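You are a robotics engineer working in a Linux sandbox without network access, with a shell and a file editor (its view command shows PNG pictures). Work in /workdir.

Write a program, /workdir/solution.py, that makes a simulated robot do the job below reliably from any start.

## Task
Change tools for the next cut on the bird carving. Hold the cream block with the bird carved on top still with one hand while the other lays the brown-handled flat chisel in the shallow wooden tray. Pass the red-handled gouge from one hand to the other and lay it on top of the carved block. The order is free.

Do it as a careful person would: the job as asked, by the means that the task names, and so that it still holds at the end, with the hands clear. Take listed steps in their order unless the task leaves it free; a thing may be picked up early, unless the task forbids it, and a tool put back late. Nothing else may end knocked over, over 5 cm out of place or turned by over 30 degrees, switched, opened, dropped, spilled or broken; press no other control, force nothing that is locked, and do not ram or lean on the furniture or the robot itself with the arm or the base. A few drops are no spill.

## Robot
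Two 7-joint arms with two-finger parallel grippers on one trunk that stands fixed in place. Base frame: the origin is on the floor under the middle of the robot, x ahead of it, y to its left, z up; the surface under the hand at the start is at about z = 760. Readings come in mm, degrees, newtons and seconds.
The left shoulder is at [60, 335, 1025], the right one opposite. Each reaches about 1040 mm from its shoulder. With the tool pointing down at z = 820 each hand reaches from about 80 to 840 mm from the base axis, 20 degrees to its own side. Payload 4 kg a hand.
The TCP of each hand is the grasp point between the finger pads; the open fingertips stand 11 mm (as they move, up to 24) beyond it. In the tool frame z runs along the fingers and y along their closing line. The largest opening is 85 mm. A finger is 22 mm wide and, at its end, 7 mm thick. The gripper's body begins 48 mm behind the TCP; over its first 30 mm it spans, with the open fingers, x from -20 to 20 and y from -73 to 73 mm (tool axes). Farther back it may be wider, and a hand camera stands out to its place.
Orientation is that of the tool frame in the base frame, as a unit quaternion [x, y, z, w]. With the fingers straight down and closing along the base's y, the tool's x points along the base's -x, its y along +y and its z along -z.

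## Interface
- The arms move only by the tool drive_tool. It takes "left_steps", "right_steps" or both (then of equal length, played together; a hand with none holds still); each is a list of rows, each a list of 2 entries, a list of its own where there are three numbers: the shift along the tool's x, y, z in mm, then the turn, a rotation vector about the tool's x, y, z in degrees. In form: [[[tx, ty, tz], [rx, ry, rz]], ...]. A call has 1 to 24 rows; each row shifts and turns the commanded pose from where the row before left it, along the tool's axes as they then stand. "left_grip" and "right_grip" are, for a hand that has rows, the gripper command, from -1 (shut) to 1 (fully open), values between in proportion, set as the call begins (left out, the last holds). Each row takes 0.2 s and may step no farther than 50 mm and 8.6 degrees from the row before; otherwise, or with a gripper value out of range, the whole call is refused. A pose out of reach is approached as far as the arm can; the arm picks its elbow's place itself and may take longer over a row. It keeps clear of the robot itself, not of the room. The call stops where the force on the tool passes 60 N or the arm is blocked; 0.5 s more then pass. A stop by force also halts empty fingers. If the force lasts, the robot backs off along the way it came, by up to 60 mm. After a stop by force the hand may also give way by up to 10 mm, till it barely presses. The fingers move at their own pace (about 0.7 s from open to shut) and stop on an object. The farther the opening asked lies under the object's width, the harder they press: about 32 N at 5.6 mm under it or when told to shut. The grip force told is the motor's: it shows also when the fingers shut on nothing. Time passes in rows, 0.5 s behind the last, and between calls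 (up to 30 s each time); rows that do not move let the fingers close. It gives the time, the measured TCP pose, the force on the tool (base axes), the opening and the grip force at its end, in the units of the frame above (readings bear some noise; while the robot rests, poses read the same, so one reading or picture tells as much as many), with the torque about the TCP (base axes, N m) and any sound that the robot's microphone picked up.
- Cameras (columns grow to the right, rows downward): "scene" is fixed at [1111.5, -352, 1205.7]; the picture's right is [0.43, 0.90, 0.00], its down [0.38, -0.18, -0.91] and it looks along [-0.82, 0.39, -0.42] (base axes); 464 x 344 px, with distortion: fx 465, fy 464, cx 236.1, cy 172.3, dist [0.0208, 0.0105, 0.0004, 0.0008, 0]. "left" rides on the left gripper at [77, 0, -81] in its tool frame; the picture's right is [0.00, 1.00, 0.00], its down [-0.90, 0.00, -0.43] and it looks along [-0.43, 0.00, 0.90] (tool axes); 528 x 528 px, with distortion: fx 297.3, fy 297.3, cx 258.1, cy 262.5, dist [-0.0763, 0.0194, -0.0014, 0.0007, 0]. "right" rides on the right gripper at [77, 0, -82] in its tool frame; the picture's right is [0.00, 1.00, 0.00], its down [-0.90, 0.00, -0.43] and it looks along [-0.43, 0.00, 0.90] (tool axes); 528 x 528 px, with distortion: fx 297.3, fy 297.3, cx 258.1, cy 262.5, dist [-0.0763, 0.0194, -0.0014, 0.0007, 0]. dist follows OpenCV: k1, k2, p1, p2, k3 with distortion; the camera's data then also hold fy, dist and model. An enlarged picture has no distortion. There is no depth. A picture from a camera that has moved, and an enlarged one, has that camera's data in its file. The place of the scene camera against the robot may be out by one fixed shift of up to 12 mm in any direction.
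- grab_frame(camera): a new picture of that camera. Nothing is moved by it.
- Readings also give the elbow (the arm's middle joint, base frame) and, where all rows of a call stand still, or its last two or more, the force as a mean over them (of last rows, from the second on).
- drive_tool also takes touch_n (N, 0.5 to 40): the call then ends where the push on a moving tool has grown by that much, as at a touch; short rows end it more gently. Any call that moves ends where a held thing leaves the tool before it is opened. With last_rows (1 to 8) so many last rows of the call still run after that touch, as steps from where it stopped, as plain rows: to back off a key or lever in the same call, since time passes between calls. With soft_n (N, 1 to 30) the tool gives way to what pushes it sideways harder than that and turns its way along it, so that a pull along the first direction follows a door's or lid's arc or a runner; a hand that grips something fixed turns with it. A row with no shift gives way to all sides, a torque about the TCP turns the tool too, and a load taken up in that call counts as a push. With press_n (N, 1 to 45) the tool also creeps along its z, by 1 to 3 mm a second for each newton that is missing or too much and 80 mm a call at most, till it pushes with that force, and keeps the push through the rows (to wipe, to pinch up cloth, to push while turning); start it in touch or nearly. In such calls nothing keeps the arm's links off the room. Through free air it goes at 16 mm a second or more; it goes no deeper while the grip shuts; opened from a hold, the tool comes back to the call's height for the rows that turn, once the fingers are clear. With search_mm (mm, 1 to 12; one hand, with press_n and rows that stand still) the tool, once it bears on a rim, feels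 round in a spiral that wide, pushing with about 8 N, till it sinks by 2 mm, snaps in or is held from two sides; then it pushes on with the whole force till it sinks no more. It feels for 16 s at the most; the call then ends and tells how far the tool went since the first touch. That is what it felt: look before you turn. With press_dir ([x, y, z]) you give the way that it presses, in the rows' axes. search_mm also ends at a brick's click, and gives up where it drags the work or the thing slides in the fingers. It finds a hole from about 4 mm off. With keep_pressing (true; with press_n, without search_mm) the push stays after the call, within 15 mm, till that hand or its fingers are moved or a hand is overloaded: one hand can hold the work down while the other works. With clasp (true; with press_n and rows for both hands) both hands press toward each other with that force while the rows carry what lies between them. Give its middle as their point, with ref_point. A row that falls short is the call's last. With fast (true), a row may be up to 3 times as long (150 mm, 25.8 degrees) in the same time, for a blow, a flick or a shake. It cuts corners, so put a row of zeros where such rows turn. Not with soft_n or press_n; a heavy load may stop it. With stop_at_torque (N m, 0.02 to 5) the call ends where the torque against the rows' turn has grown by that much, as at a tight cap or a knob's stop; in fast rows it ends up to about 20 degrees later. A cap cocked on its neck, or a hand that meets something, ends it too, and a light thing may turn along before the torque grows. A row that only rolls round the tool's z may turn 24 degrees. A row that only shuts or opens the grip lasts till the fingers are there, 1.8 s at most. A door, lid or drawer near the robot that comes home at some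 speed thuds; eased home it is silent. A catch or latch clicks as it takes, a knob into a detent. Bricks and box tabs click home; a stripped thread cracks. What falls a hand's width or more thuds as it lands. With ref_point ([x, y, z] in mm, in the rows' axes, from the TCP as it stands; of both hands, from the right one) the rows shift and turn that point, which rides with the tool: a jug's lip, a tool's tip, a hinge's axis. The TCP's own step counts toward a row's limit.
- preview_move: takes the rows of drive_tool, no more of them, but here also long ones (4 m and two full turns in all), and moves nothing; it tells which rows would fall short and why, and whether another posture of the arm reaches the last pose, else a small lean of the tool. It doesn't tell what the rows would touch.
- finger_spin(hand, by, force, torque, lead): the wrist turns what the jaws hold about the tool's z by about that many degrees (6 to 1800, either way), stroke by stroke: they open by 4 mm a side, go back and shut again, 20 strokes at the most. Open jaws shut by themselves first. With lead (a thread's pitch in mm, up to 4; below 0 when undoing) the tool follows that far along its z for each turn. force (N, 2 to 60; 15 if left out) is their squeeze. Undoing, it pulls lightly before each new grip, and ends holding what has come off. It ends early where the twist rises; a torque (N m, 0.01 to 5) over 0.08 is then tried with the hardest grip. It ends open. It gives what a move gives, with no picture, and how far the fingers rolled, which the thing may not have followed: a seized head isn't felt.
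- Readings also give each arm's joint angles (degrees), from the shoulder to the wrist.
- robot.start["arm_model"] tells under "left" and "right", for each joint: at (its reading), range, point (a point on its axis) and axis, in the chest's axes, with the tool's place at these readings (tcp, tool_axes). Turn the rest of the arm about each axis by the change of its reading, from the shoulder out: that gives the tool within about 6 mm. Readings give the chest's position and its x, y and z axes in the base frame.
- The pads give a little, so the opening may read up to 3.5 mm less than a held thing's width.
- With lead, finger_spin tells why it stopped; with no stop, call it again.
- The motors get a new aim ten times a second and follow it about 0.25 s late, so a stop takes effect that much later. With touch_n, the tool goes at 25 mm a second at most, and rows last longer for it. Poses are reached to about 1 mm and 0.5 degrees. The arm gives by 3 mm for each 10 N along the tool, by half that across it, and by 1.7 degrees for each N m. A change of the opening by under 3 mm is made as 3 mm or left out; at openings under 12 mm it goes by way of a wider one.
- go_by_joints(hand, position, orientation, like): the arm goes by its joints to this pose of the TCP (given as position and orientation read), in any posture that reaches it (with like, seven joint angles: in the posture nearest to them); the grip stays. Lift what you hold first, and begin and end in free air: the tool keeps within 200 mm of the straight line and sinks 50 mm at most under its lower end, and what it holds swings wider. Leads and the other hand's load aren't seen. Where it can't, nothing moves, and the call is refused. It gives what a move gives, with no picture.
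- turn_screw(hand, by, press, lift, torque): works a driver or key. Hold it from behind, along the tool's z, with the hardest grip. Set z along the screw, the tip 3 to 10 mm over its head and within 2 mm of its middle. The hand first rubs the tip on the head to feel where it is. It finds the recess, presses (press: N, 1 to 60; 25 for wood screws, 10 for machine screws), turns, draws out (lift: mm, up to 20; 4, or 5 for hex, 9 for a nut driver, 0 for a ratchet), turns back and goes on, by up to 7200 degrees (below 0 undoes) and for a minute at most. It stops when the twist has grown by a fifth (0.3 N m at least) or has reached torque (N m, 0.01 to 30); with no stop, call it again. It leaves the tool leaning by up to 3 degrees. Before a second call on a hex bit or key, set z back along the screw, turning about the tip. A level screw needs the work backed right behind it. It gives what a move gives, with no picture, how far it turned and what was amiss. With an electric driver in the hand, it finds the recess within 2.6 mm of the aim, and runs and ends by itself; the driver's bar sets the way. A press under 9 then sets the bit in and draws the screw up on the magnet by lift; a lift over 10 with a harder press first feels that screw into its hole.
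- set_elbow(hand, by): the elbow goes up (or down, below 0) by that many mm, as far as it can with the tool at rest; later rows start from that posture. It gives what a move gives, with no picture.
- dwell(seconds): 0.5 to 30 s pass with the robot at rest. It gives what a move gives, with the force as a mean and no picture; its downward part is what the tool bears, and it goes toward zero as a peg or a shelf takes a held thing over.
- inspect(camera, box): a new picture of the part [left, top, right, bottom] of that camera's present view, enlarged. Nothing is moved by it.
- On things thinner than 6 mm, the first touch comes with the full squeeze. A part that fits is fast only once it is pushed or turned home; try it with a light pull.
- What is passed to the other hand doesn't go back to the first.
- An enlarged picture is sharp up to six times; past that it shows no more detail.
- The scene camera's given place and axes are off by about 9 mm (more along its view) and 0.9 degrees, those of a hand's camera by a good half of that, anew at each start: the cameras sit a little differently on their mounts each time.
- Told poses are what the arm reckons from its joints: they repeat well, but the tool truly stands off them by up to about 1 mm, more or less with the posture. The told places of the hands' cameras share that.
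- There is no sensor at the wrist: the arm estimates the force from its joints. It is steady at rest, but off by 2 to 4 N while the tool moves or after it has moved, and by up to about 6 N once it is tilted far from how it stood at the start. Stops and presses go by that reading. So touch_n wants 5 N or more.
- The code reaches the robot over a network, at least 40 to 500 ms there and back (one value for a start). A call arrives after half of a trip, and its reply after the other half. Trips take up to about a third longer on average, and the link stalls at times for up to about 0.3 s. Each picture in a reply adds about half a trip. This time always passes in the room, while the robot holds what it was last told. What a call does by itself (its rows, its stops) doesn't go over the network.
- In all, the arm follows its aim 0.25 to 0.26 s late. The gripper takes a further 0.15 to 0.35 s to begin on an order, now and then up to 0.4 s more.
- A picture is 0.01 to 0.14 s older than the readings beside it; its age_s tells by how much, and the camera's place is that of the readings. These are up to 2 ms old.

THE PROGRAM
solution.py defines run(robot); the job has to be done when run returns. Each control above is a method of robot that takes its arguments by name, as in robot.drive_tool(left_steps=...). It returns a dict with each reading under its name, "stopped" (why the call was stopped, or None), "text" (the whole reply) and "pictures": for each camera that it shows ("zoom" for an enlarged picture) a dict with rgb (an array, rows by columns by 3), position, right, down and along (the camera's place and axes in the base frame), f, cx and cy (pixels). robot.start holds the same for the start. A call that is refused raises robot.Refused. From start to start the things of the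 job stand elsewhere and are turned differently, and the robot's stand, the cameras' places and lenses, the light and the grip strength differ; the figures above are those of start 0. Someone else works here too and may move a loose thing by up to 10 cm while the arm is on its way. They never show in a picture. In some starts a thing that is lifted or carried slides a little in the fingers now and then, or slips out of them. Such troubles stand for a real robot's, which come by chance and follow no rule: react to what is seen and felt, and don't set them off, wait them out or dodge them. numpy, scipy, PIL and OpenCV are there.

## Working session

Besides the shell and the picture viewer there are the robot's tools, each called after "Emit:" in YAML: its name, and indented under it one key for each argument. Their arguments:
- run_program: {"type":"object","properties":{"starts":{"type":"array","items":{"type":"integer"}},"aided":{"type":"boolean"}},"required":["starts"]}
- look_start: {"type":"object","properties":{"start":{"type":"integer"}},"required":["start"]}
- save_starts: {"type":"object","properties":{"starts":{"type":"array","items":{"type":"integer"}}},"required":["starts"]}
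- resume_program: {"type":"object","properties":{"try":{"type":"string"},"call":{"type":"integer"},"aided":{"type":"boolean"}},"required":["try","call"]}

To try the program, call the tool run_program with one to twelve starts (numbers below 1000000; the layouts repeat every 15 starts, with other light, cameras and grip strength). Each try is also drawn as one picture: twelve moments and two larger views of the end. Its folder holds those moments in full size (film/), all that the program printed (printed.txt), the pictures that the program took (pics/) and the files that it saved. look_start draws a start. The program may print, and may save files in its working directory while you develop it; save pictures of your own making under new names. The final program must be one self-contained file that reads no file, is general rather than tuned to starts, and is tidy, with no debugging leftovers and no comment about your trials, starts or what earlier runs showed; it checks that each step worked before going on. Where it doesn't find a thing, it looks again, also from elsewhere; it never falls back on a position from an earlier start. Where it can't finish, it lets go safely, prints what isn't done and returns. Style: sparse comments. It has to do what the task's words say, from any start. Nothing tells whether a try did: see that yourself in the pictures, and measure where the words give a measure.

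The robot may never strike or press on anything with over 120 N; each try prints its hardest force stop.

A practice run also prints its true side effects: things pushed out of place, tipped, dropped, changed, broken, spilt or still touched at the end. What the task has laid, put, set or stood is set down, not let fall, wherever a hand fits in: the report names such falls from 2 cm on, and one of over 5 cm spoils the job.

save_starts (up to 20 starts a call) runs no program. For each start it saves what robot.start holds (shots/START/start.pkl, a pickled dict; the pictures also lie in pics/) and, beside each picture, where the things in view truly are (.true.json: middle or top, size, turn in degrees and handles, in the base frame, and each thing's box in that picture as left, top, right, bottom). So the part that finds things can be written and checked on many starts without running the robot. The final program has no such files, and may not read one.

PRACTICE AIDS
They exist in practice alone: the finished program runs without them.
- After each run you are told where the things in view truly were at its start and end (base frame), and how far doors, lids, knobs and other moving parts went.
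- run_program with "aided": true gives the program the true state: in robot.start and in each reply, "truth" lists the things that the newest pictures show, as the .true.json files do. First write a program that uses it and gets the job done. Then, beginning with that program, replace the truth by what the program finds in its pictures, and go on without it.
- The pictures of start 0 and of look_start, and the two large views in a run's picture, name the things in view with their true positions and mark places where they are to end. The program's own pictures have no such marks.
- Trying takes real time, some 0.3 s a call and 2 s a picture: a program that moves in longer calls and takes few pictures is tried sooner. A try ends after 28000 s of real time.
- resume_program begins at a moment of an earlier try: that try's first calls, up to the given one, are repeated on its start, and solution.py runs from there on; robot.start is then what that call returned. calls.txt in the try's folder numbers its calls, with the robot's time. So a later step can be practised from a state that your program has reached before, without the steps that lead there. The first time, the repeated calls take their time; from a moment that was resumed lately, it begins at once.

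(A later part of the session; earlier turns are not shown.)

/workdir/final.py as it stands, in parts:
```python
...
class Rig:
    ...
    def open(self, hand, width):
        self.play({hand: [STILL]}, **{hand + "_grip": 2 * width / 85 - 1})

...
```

View /workdir/runs/024_start229/film.png

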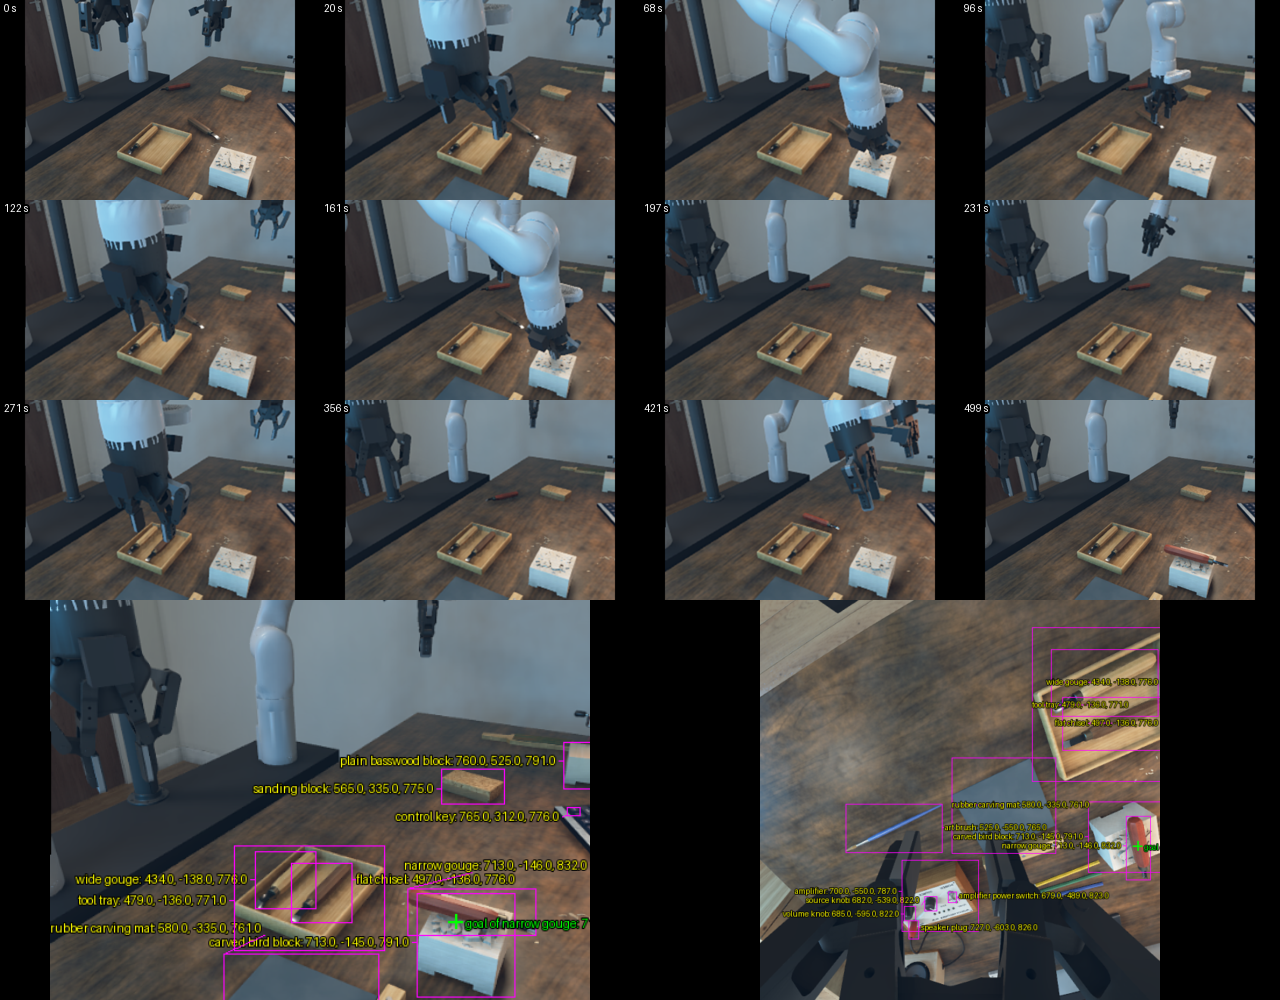

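View /workdir/runs/024_start231/film.png

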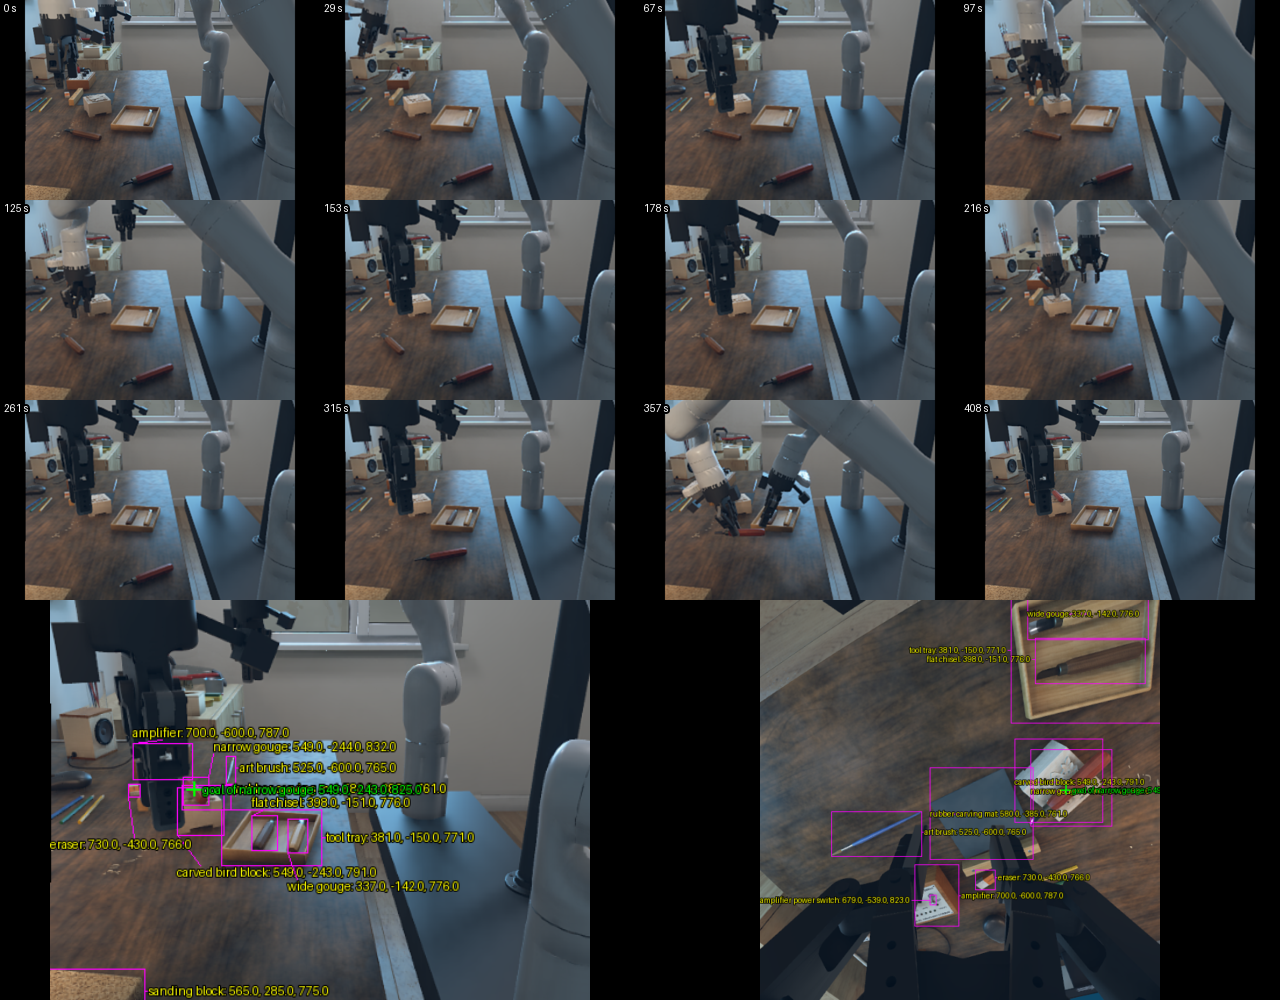

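```bash
cd /workdir; python - <<'E'
import glob,os
from PIL import Image,ImageDraw
runs=sorted(glob.glob('runs/023_start*')+glob.glob('runs/024_start*'))
S=215
im=Image.new('RGB',(6*S,5*S)); dr=ImageDraw.Draw(im)
for i,r in enumerate(runs):
    p=sorted(f for f in os.listdir(r+'/pics') if f.endswith('.png') and not f.startswith('000'))[:-12]
    hand=lambda f:f[4:-4]
    taker=hand(p[-1])
    give=[f for f in p if hand(f)!=taker][-1]
    for j,(f,t) in enumerate(((give,'gives'),(p[-1],'lays'))):
        x,y=((i%3)*2+j)*S,(i//3)*S
        im.paste(Image.open(f'{r}/pics/{f}').resize((S,S)),(x,y)); dr.text((x+3,y+3),f'{r[-3:]} {hand(f)} {t}',fill='yellow')
im.save('my/pass_check.png')
E
```

```text
(no output)
```

View /workdir/my/pass_check.png

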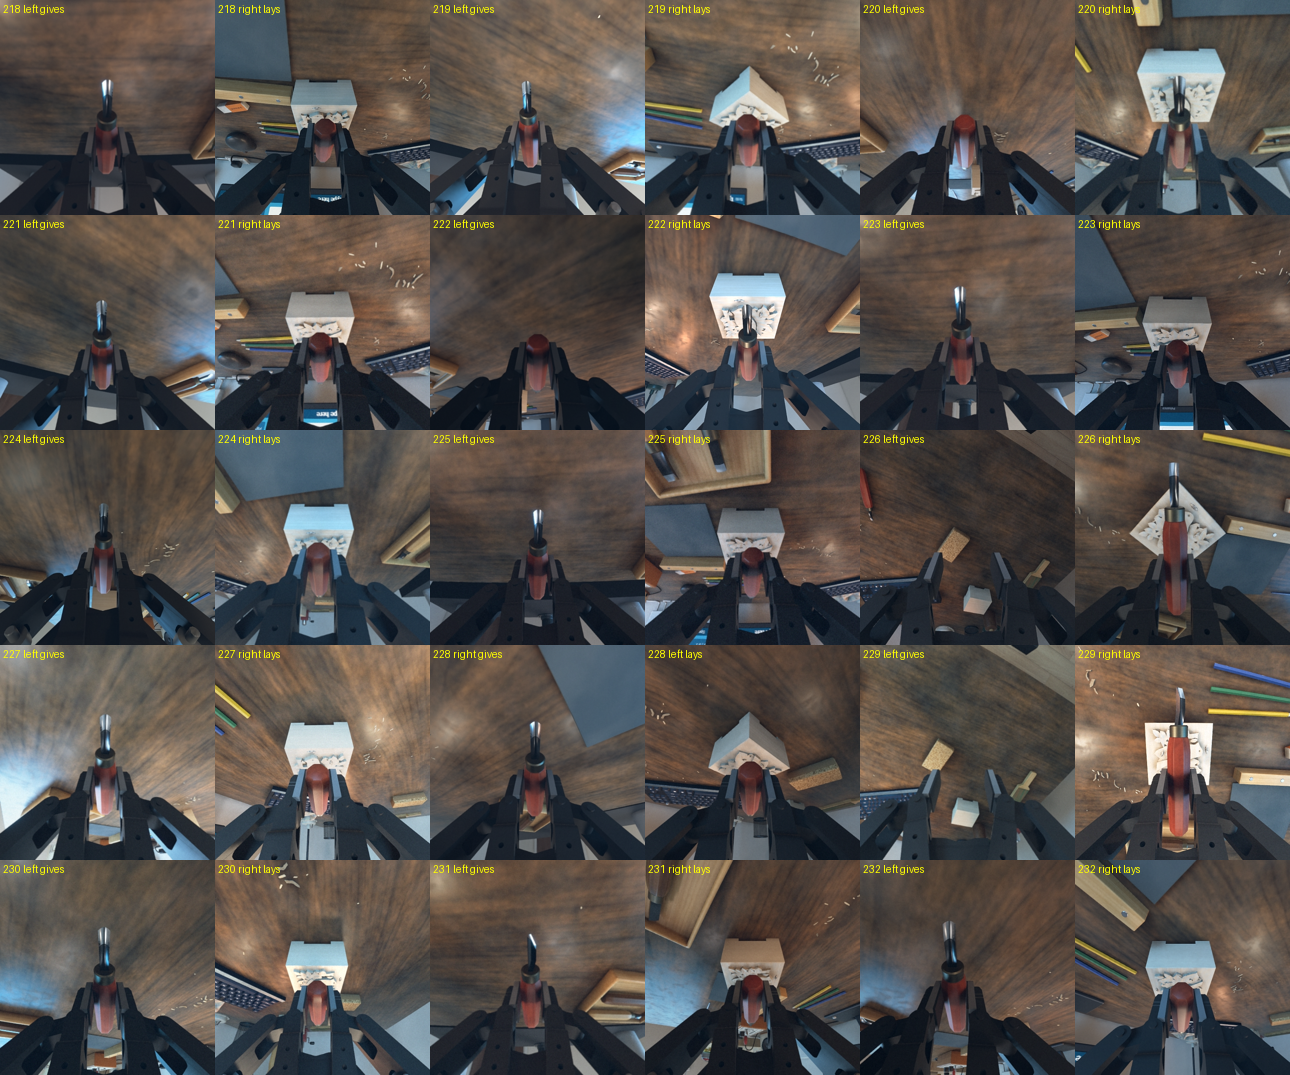

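```bash
cd /workdir; for s in 226 229; do echo == $s; python - <<E
L=[l.split() for l in open('runs/024_start$s/calls.txt')]
for i in range(len(L)-2):
    if L[i][3]=='go_by_joints' and L[i+1][3]==L[i+2][3]=='grab_frame':
        print(' | '.join(f"{l[0]} {l[1]} {l[3][:5]}" for l in L[i:i+18]))
E
done
cat > solution.py <<'E'
def run(robot):
    for k in ("left_position", "left_width", "right_position", "right_width", "right_finger_force"):
        print(k, robot.start.get(k))
    robot.grab_frame(camera="right")
E
```

```text
== 226
82 201.1 go_by | 83 201.4 grab_ | 84 202.0 grab_ | 85 203.5 drive | 86 206.2 drive | 87 208.5 drive | 88 210.2 drive | 89 211.6 drive | 90 223.5 go_by | 91 225.1 drive | 92 226.2 drive | 93 227.6 drive | 94 229.5 drive | 95 230.5 drive | 96 234.9 go_by | 97 237.0 drive | 98 237.3 grab_ | 99 237.9 grab_
== 229
192 381.4 go_by | 193 381.5 grab_ | 194 381.6 grab_ | 195 382.7 drive | 196 384.9 drive | 197 386.6 drive | 198 387.8 drive | 199 389.0 drive | 200 399.3 go_by | 201 400.7 drive | 202 401.5 drive | 203 402.7 drive | 204 404.3 drive | 205 405.1 drive | 206 409.4 go_by | 207 411.0 drive | 208 411.1 grab_ | 209 411.2 grab_
```

Emit:
resume_program:
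  try: "024_start226"
  call: 91

```text
start 226: the program ran to its end; ended at 226 s after 1 calls; force stops 0; side effects: none; picture: runs/025_start226/film.png
truly, at the start (base frame, mm): carved bird block middle [659.0, -128.0, 791.0], turned -124.0 degrees; flat chisel middle [559.0, 71.0, 771.0], turned -25.0 degrees; tool tray top [327.0, -93.0, 765.0], turned 74.0 degrees; narrow gouge middle [349.0, 336.0, 771.0], turned 43.0 degrees; rubber carving mat middle [580.0, -285.0, 761.0], turned -87.0 degrees; wide gouge middle [370.0, -105.0, 776.0], turned 76.0 degrees; tool tray middle [327.0, -93.0, 771.0], turned 74.0 degrees; wood chip middle [640.0, 70.0, 761.0], turned -90.0 degrees; sanding block middle [565.0, 385.0, 775.0], turned -10.0 degrees; wood chip middle [630.0, 26.0, 761.0], turned -91.0 degrees; eraser middle [730.0, -330.0, 766.0], turned -70.0 degrees; source knob middle [682.0, -489.0, 822.0], turned to 0.0 degrees (shut 0.0, open 70.0); art brush middle [525.0, -500.0, 765.0], turned -87.0 degrees; pencil middle [786.0, -221.0, 764.0], turned -87.0 degrees; amplifier middle [700.0, -500.0, 787.0], turned -90.0 degrees; control key middle [765.0, 362.0, 776.0], slid to -0.0 (shut 0.0, open 3.0)
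truly, at the end (base frame, mm): carved bird block middle [659.0, -128.0, 791.0], turned -124.0 degrees; flat chisel middle [310.0, -88.0, 776.0], turned 73.0 degrees; tool tray top [327.0, -93.0, 765.0], turned 74.0 degrees; narrow gouge middle [481.0, 200.0, 771.0], turned 30.0 degrees; wood chip middle [640.0, 70.0, 761.0], turned -90.0 degrees; wood chip middle [630.0, 26.0, 761.0], turned -91.0 degrees; sanding block middle [565.0, 385.0, 775.0], turned -10.0 degrees; wood chip middle [648.0, 52.0, 761.0], turned -90.0 degrees; wood chip middle [647.0, 43.0, 761.0], turned -90.0 degrees; wide gouge middle [370.0, -105.0, 776.0], turned 76.0 degrees; tool tray middle [327.0, -93.0, 771.0], turned 74.0 degrees; control key middle [765.0, 362.0, 776.0], slid to -0.0 (shut 0.0, open 3.0); function key middle [777.0, 342.0, 776.0], slid to -0.0 (shut 0.0, open 3.0); alt key middle [790.0, 322.0, 776.0], slid to -0.0 (shut 0.0, open 3.0); shift key middle [786.0, 364.0, 778.0], slid to -0.0 (shut 0.0, open 3.0); wood chip middle [815.0, 60.0, 761.0], turned -90.0 degrees
truly, parts that move: source knob turns from 0 (shut) to 70 (open) degrees: 0 at the start, 0 to 0 on the way, 0 at the end; control key slides from 0 (shut) to 3 (open) mm: -0 at the start, -0 to -0 on the way, -0 at the end; volume knob turns from 0 (shut) to 270 (open) degrees: 0 at the start, 0 to 0 on the way, 0 at the end; function key slides from 0 (shut) to 3 (open) mm: -0 at the start, -0 to -0 on the way, -0 at the end; alt key slides from 0 (shut) to 3 (open) mm: -0 at the start, -0 to -0 on the way, -0 at the end; space bar slides from 0 (shut) to 3 (open) mm: -0 at the start, -0 to -0 on the way, -0 at the end; shift key slides from 0 (shut) to 3 (open) mm: -0 at the start, -0 to -0 on the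 way, -0 at the end; letter b key slides from 0 (shut) to 3 (open) mm: -0 at the start, -0 to -0 on the way, -0 at the end
left_position [430.5, 370.2, 1049.7]
left_width 48.1
right_position [426.9, 169.5, 882.2]
right_width 0.0
right_finger_force 27.1
```

Emit:
resume_program:
  try: "024_start229"
  call: 201

```text
start 229: the program ran to its end; ended at 401 s after 1 calls; force stops 0; side effects: none; picture: runs/026_start229/film.png
truly, at the start (base frame, mm): carved bird block middle [713.0, -145.0, 791.0], turned -176.0 degrees; flat chisel middle [559.0, 21.0, 771.0], turned -25.0 degrees; tool tray top [479.0, -136.0, 765.0], turned -88.0 degrees; narrow gouge middle [309.0, 269.0, 771.0], turned -126.0 degrees; sanding block middle [565.0, 335.0, 775.0], turned -10.0 degrees; wide gouge middle [434.0, -138.0, 776.0], turned -86.0 degrees; tool tray middle [479.0, -136.0, 771.0], turned -88.0 degrees; wood chip middle [640.0, 20.0, 761.0], turned -90.0 degrees; control key middle [765.0, 312.0, 776.0], slid to -0.0 (shut 0.0, open 3.0); function key middle [777.0, 292.0, 776.0], slid to -0.0 (shut 0.0, open 3.0); wood chip middle [648.0, 2.0, 761.0], turned -90.0 degrees; alt key middle [790.0, 272.0, 776.0], slid to -0.0 (shut 0.0, open 3.0); shift key middle [786.0, 314.0, 778.0], slid to -0.0 (shut 0.0, open 3.0); wood chip middle [630.0, -24.0, 761.0], turned -91.0 degrees; rubber carving mat middle [580.0, -335.0, 761.0], turned -87.0 degrees; letter z key middle [802.0, 288.0, 778.0], slid to -0.0 (shut 0.0, open 3.0)
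truly, at the end (base frame, mm): carved bird block middle [713.0, -145.0, 791.0], turned -176.0 degrees; flat chisel middle [497.0, -136.0, 776.0], turned -88.0 degrees; tool tray top [479.0, -136.0, 765.0], turned -88.0 degrees; narrow gouge middle [475.0, 18.0, 771.0], turned -6.0 degrees; wood chip middle [640.0, 20.0, 761.0], turned -90.0 degrees; tool tray middle [479.0, -136.0, 771.0], turned -88.0 degrees; wide gouge middle [434.0, -138.0, 776.0], turned -86.0 degrees; wood chip middle [630.0, -24.0, 761.0], turned -91.0 degrees; wood chip middle [648.0, 2.0, 761.0], turned -90.0 degrees; sanding block middle [565.0, 335.0, 775.0], turned -10.0 degrees; control key middle [765.0, 312.0, 776.0], slid to -0.0 (shut 0.0, open 3.0); function key middle [777.0, 292.0, 776.0], slid to -0.0 (shut 0.0, open 3.0); alt key middle [790.0, 272.0, 776.0], slid to -0.0 (shut 0.0, open 3.0); wood chip middle [815.0, 10.0, 761.0], turned -90.0 degrees; shift key middle [786.0, 314.0, 778.0], slid to -0.0 (shut 0.0, open 3.0); space bar middle [829.0, 211.0, 776.0], slid to -0.0 (shut 0.0, open 3.0)
truly, parts that move: control key slides from 0 (shut) to 3 (open) mm: -0 at the start, -0 to -0 on the way, -0 at the end; function key slides from 0 (shut) to 3 (open) mm: -0 at the start, -0 to -0 on the way, -0 at the end; alt key slides from 0 (shut) to 3 (open) mm: -0 at the start, -0 to -0 on the way, -0 at the end; shift key slides from 0 (shut) to 3 (open) mm: -0 at the start, -0 to -0 on the way, -0 at the end; letter z key slides from 0 (shut) to 3 (open) mm: -0 at the start, -0 to -0 on the way, -0 at the end; amplifier power switch turns from -22 (shut) to 22 (open) degrees: -22 at the start, -22 to -22 on the way, -22 at the end; source knob turns from 0 (shut) to 70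 (open) degrees: 0 at the start, 0 to 0 on the way, 0 at the end; volume knob turns from 0 (shut) to 270 (open) degrees: 0 at the start, 0 to 0 on the way, 0 at the end
left_position [430.2, 370.7, 1050.0]
left_width 48.0
right_position [418.7, 99.2, 881.7]
right_width 0.0
right_finger_force 21.0
```

```bash
cd /workdir; cp keep_final.py solution.py; md5sum solution.py runs/024_start232/solution.py; python -m py_compile solution.py && echo ok
```

```text
1018d6db6c72f90a17342acdc2a85dc4  solution.py
1018d6db6c72f90a17342acdc2a85dc4  runs/024_start232/solution.py
ok
```

```bash
cd /workdir; cat > solution.py <<'E'
def run(robot):
    for k in ("left_position", "left_width", "right_position", "right_width", "right_finger_force"):
        print(k, robot.start.get(k))
    robot.grab_frame(camera="right")
E
```

```text
(no output)
```

Emit:
resume_program:
  try: "024_start226"
  call: 90

```text
start 226: the program ran to its end; ended at 224 s after 1 calls; force stops 0; side effects: gouge narrow is still touched; picture: runs/027_start226/film.png
truly, at the start (base frame, mm): carved bird block middle [659.0, -128.0, 791.0], turned -124.0 degrees; flat chisel middle [559.0, 71.0, 771.0], turned -25.0 degrees; tool tray top [327.0, -93.0, 765.0], turned 74.0 degrees; narrow gouge middle [349.0, 336.0, 771.0], turned 43.0 degrees; rubber carving mat middle [580.0, -285.0, 761.0], turned -87.0 degrees; wide gouge middle [370.0, -105.0, 776.0], turned 76.0 degrees; tool tray middle [327.0, -93.0, 771.0], turned 74.0 degrees; wood chip middle [640.0, 70.0, 761.0], turned -90.0 degrees; sanding block middle [565.0, 385.0, 775.0], turned -10.0 degrees; wood chip middle [630.0, 26.0, 761.0], turned -91.0 degrees; eraser middle [730.0, -330.0, 766.0], turned -70.0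 degrees; source knob middle [682.0, -489.0, 822.0], turned to 0.0 degrees (shut 0.0, open 70.0); art brush middle [525.0, -500.0, 765.0], turned -87.0 degrees; pencil middle [786.0, -221.0, 764.0], turned -87.0 degrees; amplifier middle [700.0, -500.0, 787.0], turned -90.0 degrees; control key middle [765.0, 362.0, 776.0], slid to -0.0 (shut 0.0, open 3.0)
truly, at the end (base frame, mm): carved bird block middle [659.0, -128.0, 791.0], turned -124.0 degrees; flat chisel middle [310.0, -88.0, 776.0], turned 73.0 degrees; tool tray top [327.0, -93.0, 765.0], turned 74.0 degrees; narrow gouge middle [480.0, 200.0, 816.0], turned 30.0 degrees; wood chip middle [640.0, 70.0, 761.0], turned -90.0 degrees; wood chip middle [630.0, 26.0, 761.0], turned -91.0 degrees; wood chip middle [648.0, 52.0, 761.0], turned -90.0 degrees; sanding block middle [565.0, 385.0, 775.0], turned -10.0 degrees; wood chip middle [647.0, 43.0, 761.0], turned -90.0 degrees; wide gouge middle [370.0, -105.0, 776.0], turned 76.0 degrees; tool tray middle [327.0, -93.0, 771.0], turned 74.0 degrees; control key middle [765.0, 362.0, 776.0], slid to -0.0 (shut 0.0, open 3.0); function key middle [777.0, 342.0, 776.0], slid to -0.0 (shut 0.0, open 3.0); alt key middle [790.0, 322.0, 776.0], slid to -0.0 (shut 0.0, open 3.0); wood chip middle [815.0, 60.0, 761.0], turned -90.0 degrees; shift key middle [786.0, 364.0, 778.0], slid to -0.0 (shut 0.0, open 3.0)
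truly, parts that move: source knob turns from 0 (shut) to 70 (open) degrees: 0 at the start, 0 to 0 on the way, 0 at the end; control key slides from 0 (shut) to 3 (open) mm: -0 at the start, -0 to -0 on the way, -0 at the end; volume knob turns from 0 (shut) to 270 (open) degrees: 0 at the start, 0 to 0 on the way, 0 at the end; function key slides from 0 (shut) to 3 (open) mm: -0 at the start, -0 to -0 on the way, -0 at the end; alt key slides from 0 (shut) to 3 (open) mm: -0 at the start, -0 to -0 on the way, -0 at the end; space bar slides from 0 (shut) to 3 (open) mm: -0 at the start, -0 to -0 on the way, -0 at the end; shift key slides from 0 (shut) to 3 (open) mm: -0 at the start, -0 to -0 on the way, -0 at the end; letter b key slides from 0 (shut) to 3 (open) mm: -0 at the start, -0 to -0 on the way, -0 at the end
left_position [430.5, 370.1, 1049.7]
left_width 48.1
right_position [427.5, 170.0, 829.9]
right_width 21.3
right_finger_force 33.6
```

Emit:
resume_program:
  try: "024_start229"
  call: 200

```text
start 229: the program ran to its end; ended at 399 s after 1 calls; force stops 0; side effects: gouge narrow is still touched; picture: runs/028_start229/film.png
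truly, at the start (base frame, mm): carved bird block middle [713.0, -145.0, 791.0], turned -176.0 degrees; flat chisel middle [559.0, 21.0, 771.0], turned -25.0 degrees; tool tray top [479.0, -136.0, 765.0], turned -88.0 degrees; narrow gouge middle [309.0, 269.0, 771.0], turned -126.0 degrees; sanding block middle [565.0, 335.0, 775.0], turned -10.0 degrees; wide gouge middle [434.0, -138.0, 776.0], turned -86.0 degrees; tool tray middle [479.0, -136.0, 771.0], turned -88.0 degrees; wood chip middle [640.0, 20.0, 761.0], turned -90.0 degrees; control key middle [765.0, 312.0, 776.0], slid to -0.0 (shut 0.0, open 3.0); function key middle [777.0, 292.0, 776.0], slid to -0.0 (shut 0.0, open 3.0); wood chip middle [648.0, 2.0, 761.0], turned -90.0 degrees; alt key middle [790.0, 272.0, 776.0], slid to -0.0 (shut 0.0, open 3.0); shift key middle [786.0, 314.0, 778.0], slid to -0.0 (shut 0.0, open 3.0); wood chip middle [630.0, -24.0, 761.0], turned -91.0 degrees; rubber carving mat middle [580.0, -335.0, 761.0], turned -87.0 degrees; letter z key middle [802.0, 288.0, 778.0], slid to -0.0 (shut 0.0, open 3.0)
truly, at the end (base frame, mm): carved bird block middle [713.0, -145.0, 791.0], turned -176.0 degrees; flat chisel middle [497.0, -136.0, 776.0], turned -88.0 degrees; tool tray top [479.0, -136.0, 765.0], turned -88.0 degrees; narrow gouge middle [481.0, 100.0, 815.0], turned -1.0 degrees; wood chip middle [640.0, 20.0, 761.0], turned -90.0 degrees; tool tray middle [479.0, -136.0, 771.0], turned -88.0 degrees; wood chip middle [630.0, -24.0, 761.0], turned -91.0 degrees; wide gouge middle [434.0, -138.0, 776.0], turned -86.0 degrees; wood chip middle [648.0, 2.0, 761.0], turned -90.0 degrees; sanding block middle [565.0, 335.0, 775.0], turned -10.0 degrees; control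 key middle [765.0, 312.0, 776.0], slid to -0.0 (shut 0.0, open 3.0); function key middle [777.0, 292.0, 776.0], slid to -0.0 (shut 0.0, open 3.0); alt key middle [790.0, 272.0, 776.0], slid to -0.0 (shut 0.0, open 3.0); wood chip middle [815.0, 10.0, 761.0], turned -90.0 degrees; shift key middle [786.0, 314.0, 778.0], slid to -0.0 (shut 0.0, open 3.0); space bar middle [829.0, 211.0, 776.0], slid to -0.0 (shut 0.0, open 3.0)
truly, parts that move: control key slides from 0 (shut) to 3 (open) mm: -0 at the start, -0 to -0 on the way, -0 at the end; function key slides from 0 (shut) to 3 (open) mm: -0 at the start, -0 to -0 on the way, -0 at the end; alt key slides from 0 (shut) to 3 (open) mm: -0 at the start, -0 to -0 on the way, -0 at the end; shift key slides from 0 (shut) to 3 (open) mm: -0 at the start, -0 to -0 on the way, -0 at the end; letter z key slides from 0 (shut) to 3 (open) mm: -0 at the start, -0 to -0 on the way, -0 at the end; amplifier power switch turns from -22 (shut) to 22 (open) degrees: -22 at the start, -22 to -22 on the way, -22 at the end; source knob turns from 0 (shut) to 70 (open) degrees: 0 at the start, 0 to 0 on the way, 0 at the end; volume knob turns from 0 (shut) to 270 (open) degrees: 0 at the start, 0 to 0 on the way, 0 at the end
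left_position [430.2, 370.8, 1050.0]
left_width 48.0
right_position [418.8, 100.7, 829.1]
right_width 21.2
right_finger_force 25.8
```

```bash
cd /workdir; cp keep_final.py solution.py; md5sum solution.py runs/024_start232/solution.py
```

```text
1018d6db6c72f90a17342acdc2a85dc4  solution.py
1018d6db6c72f90a17342acdc2a85dc4  runs/024_start232/solution.py
```

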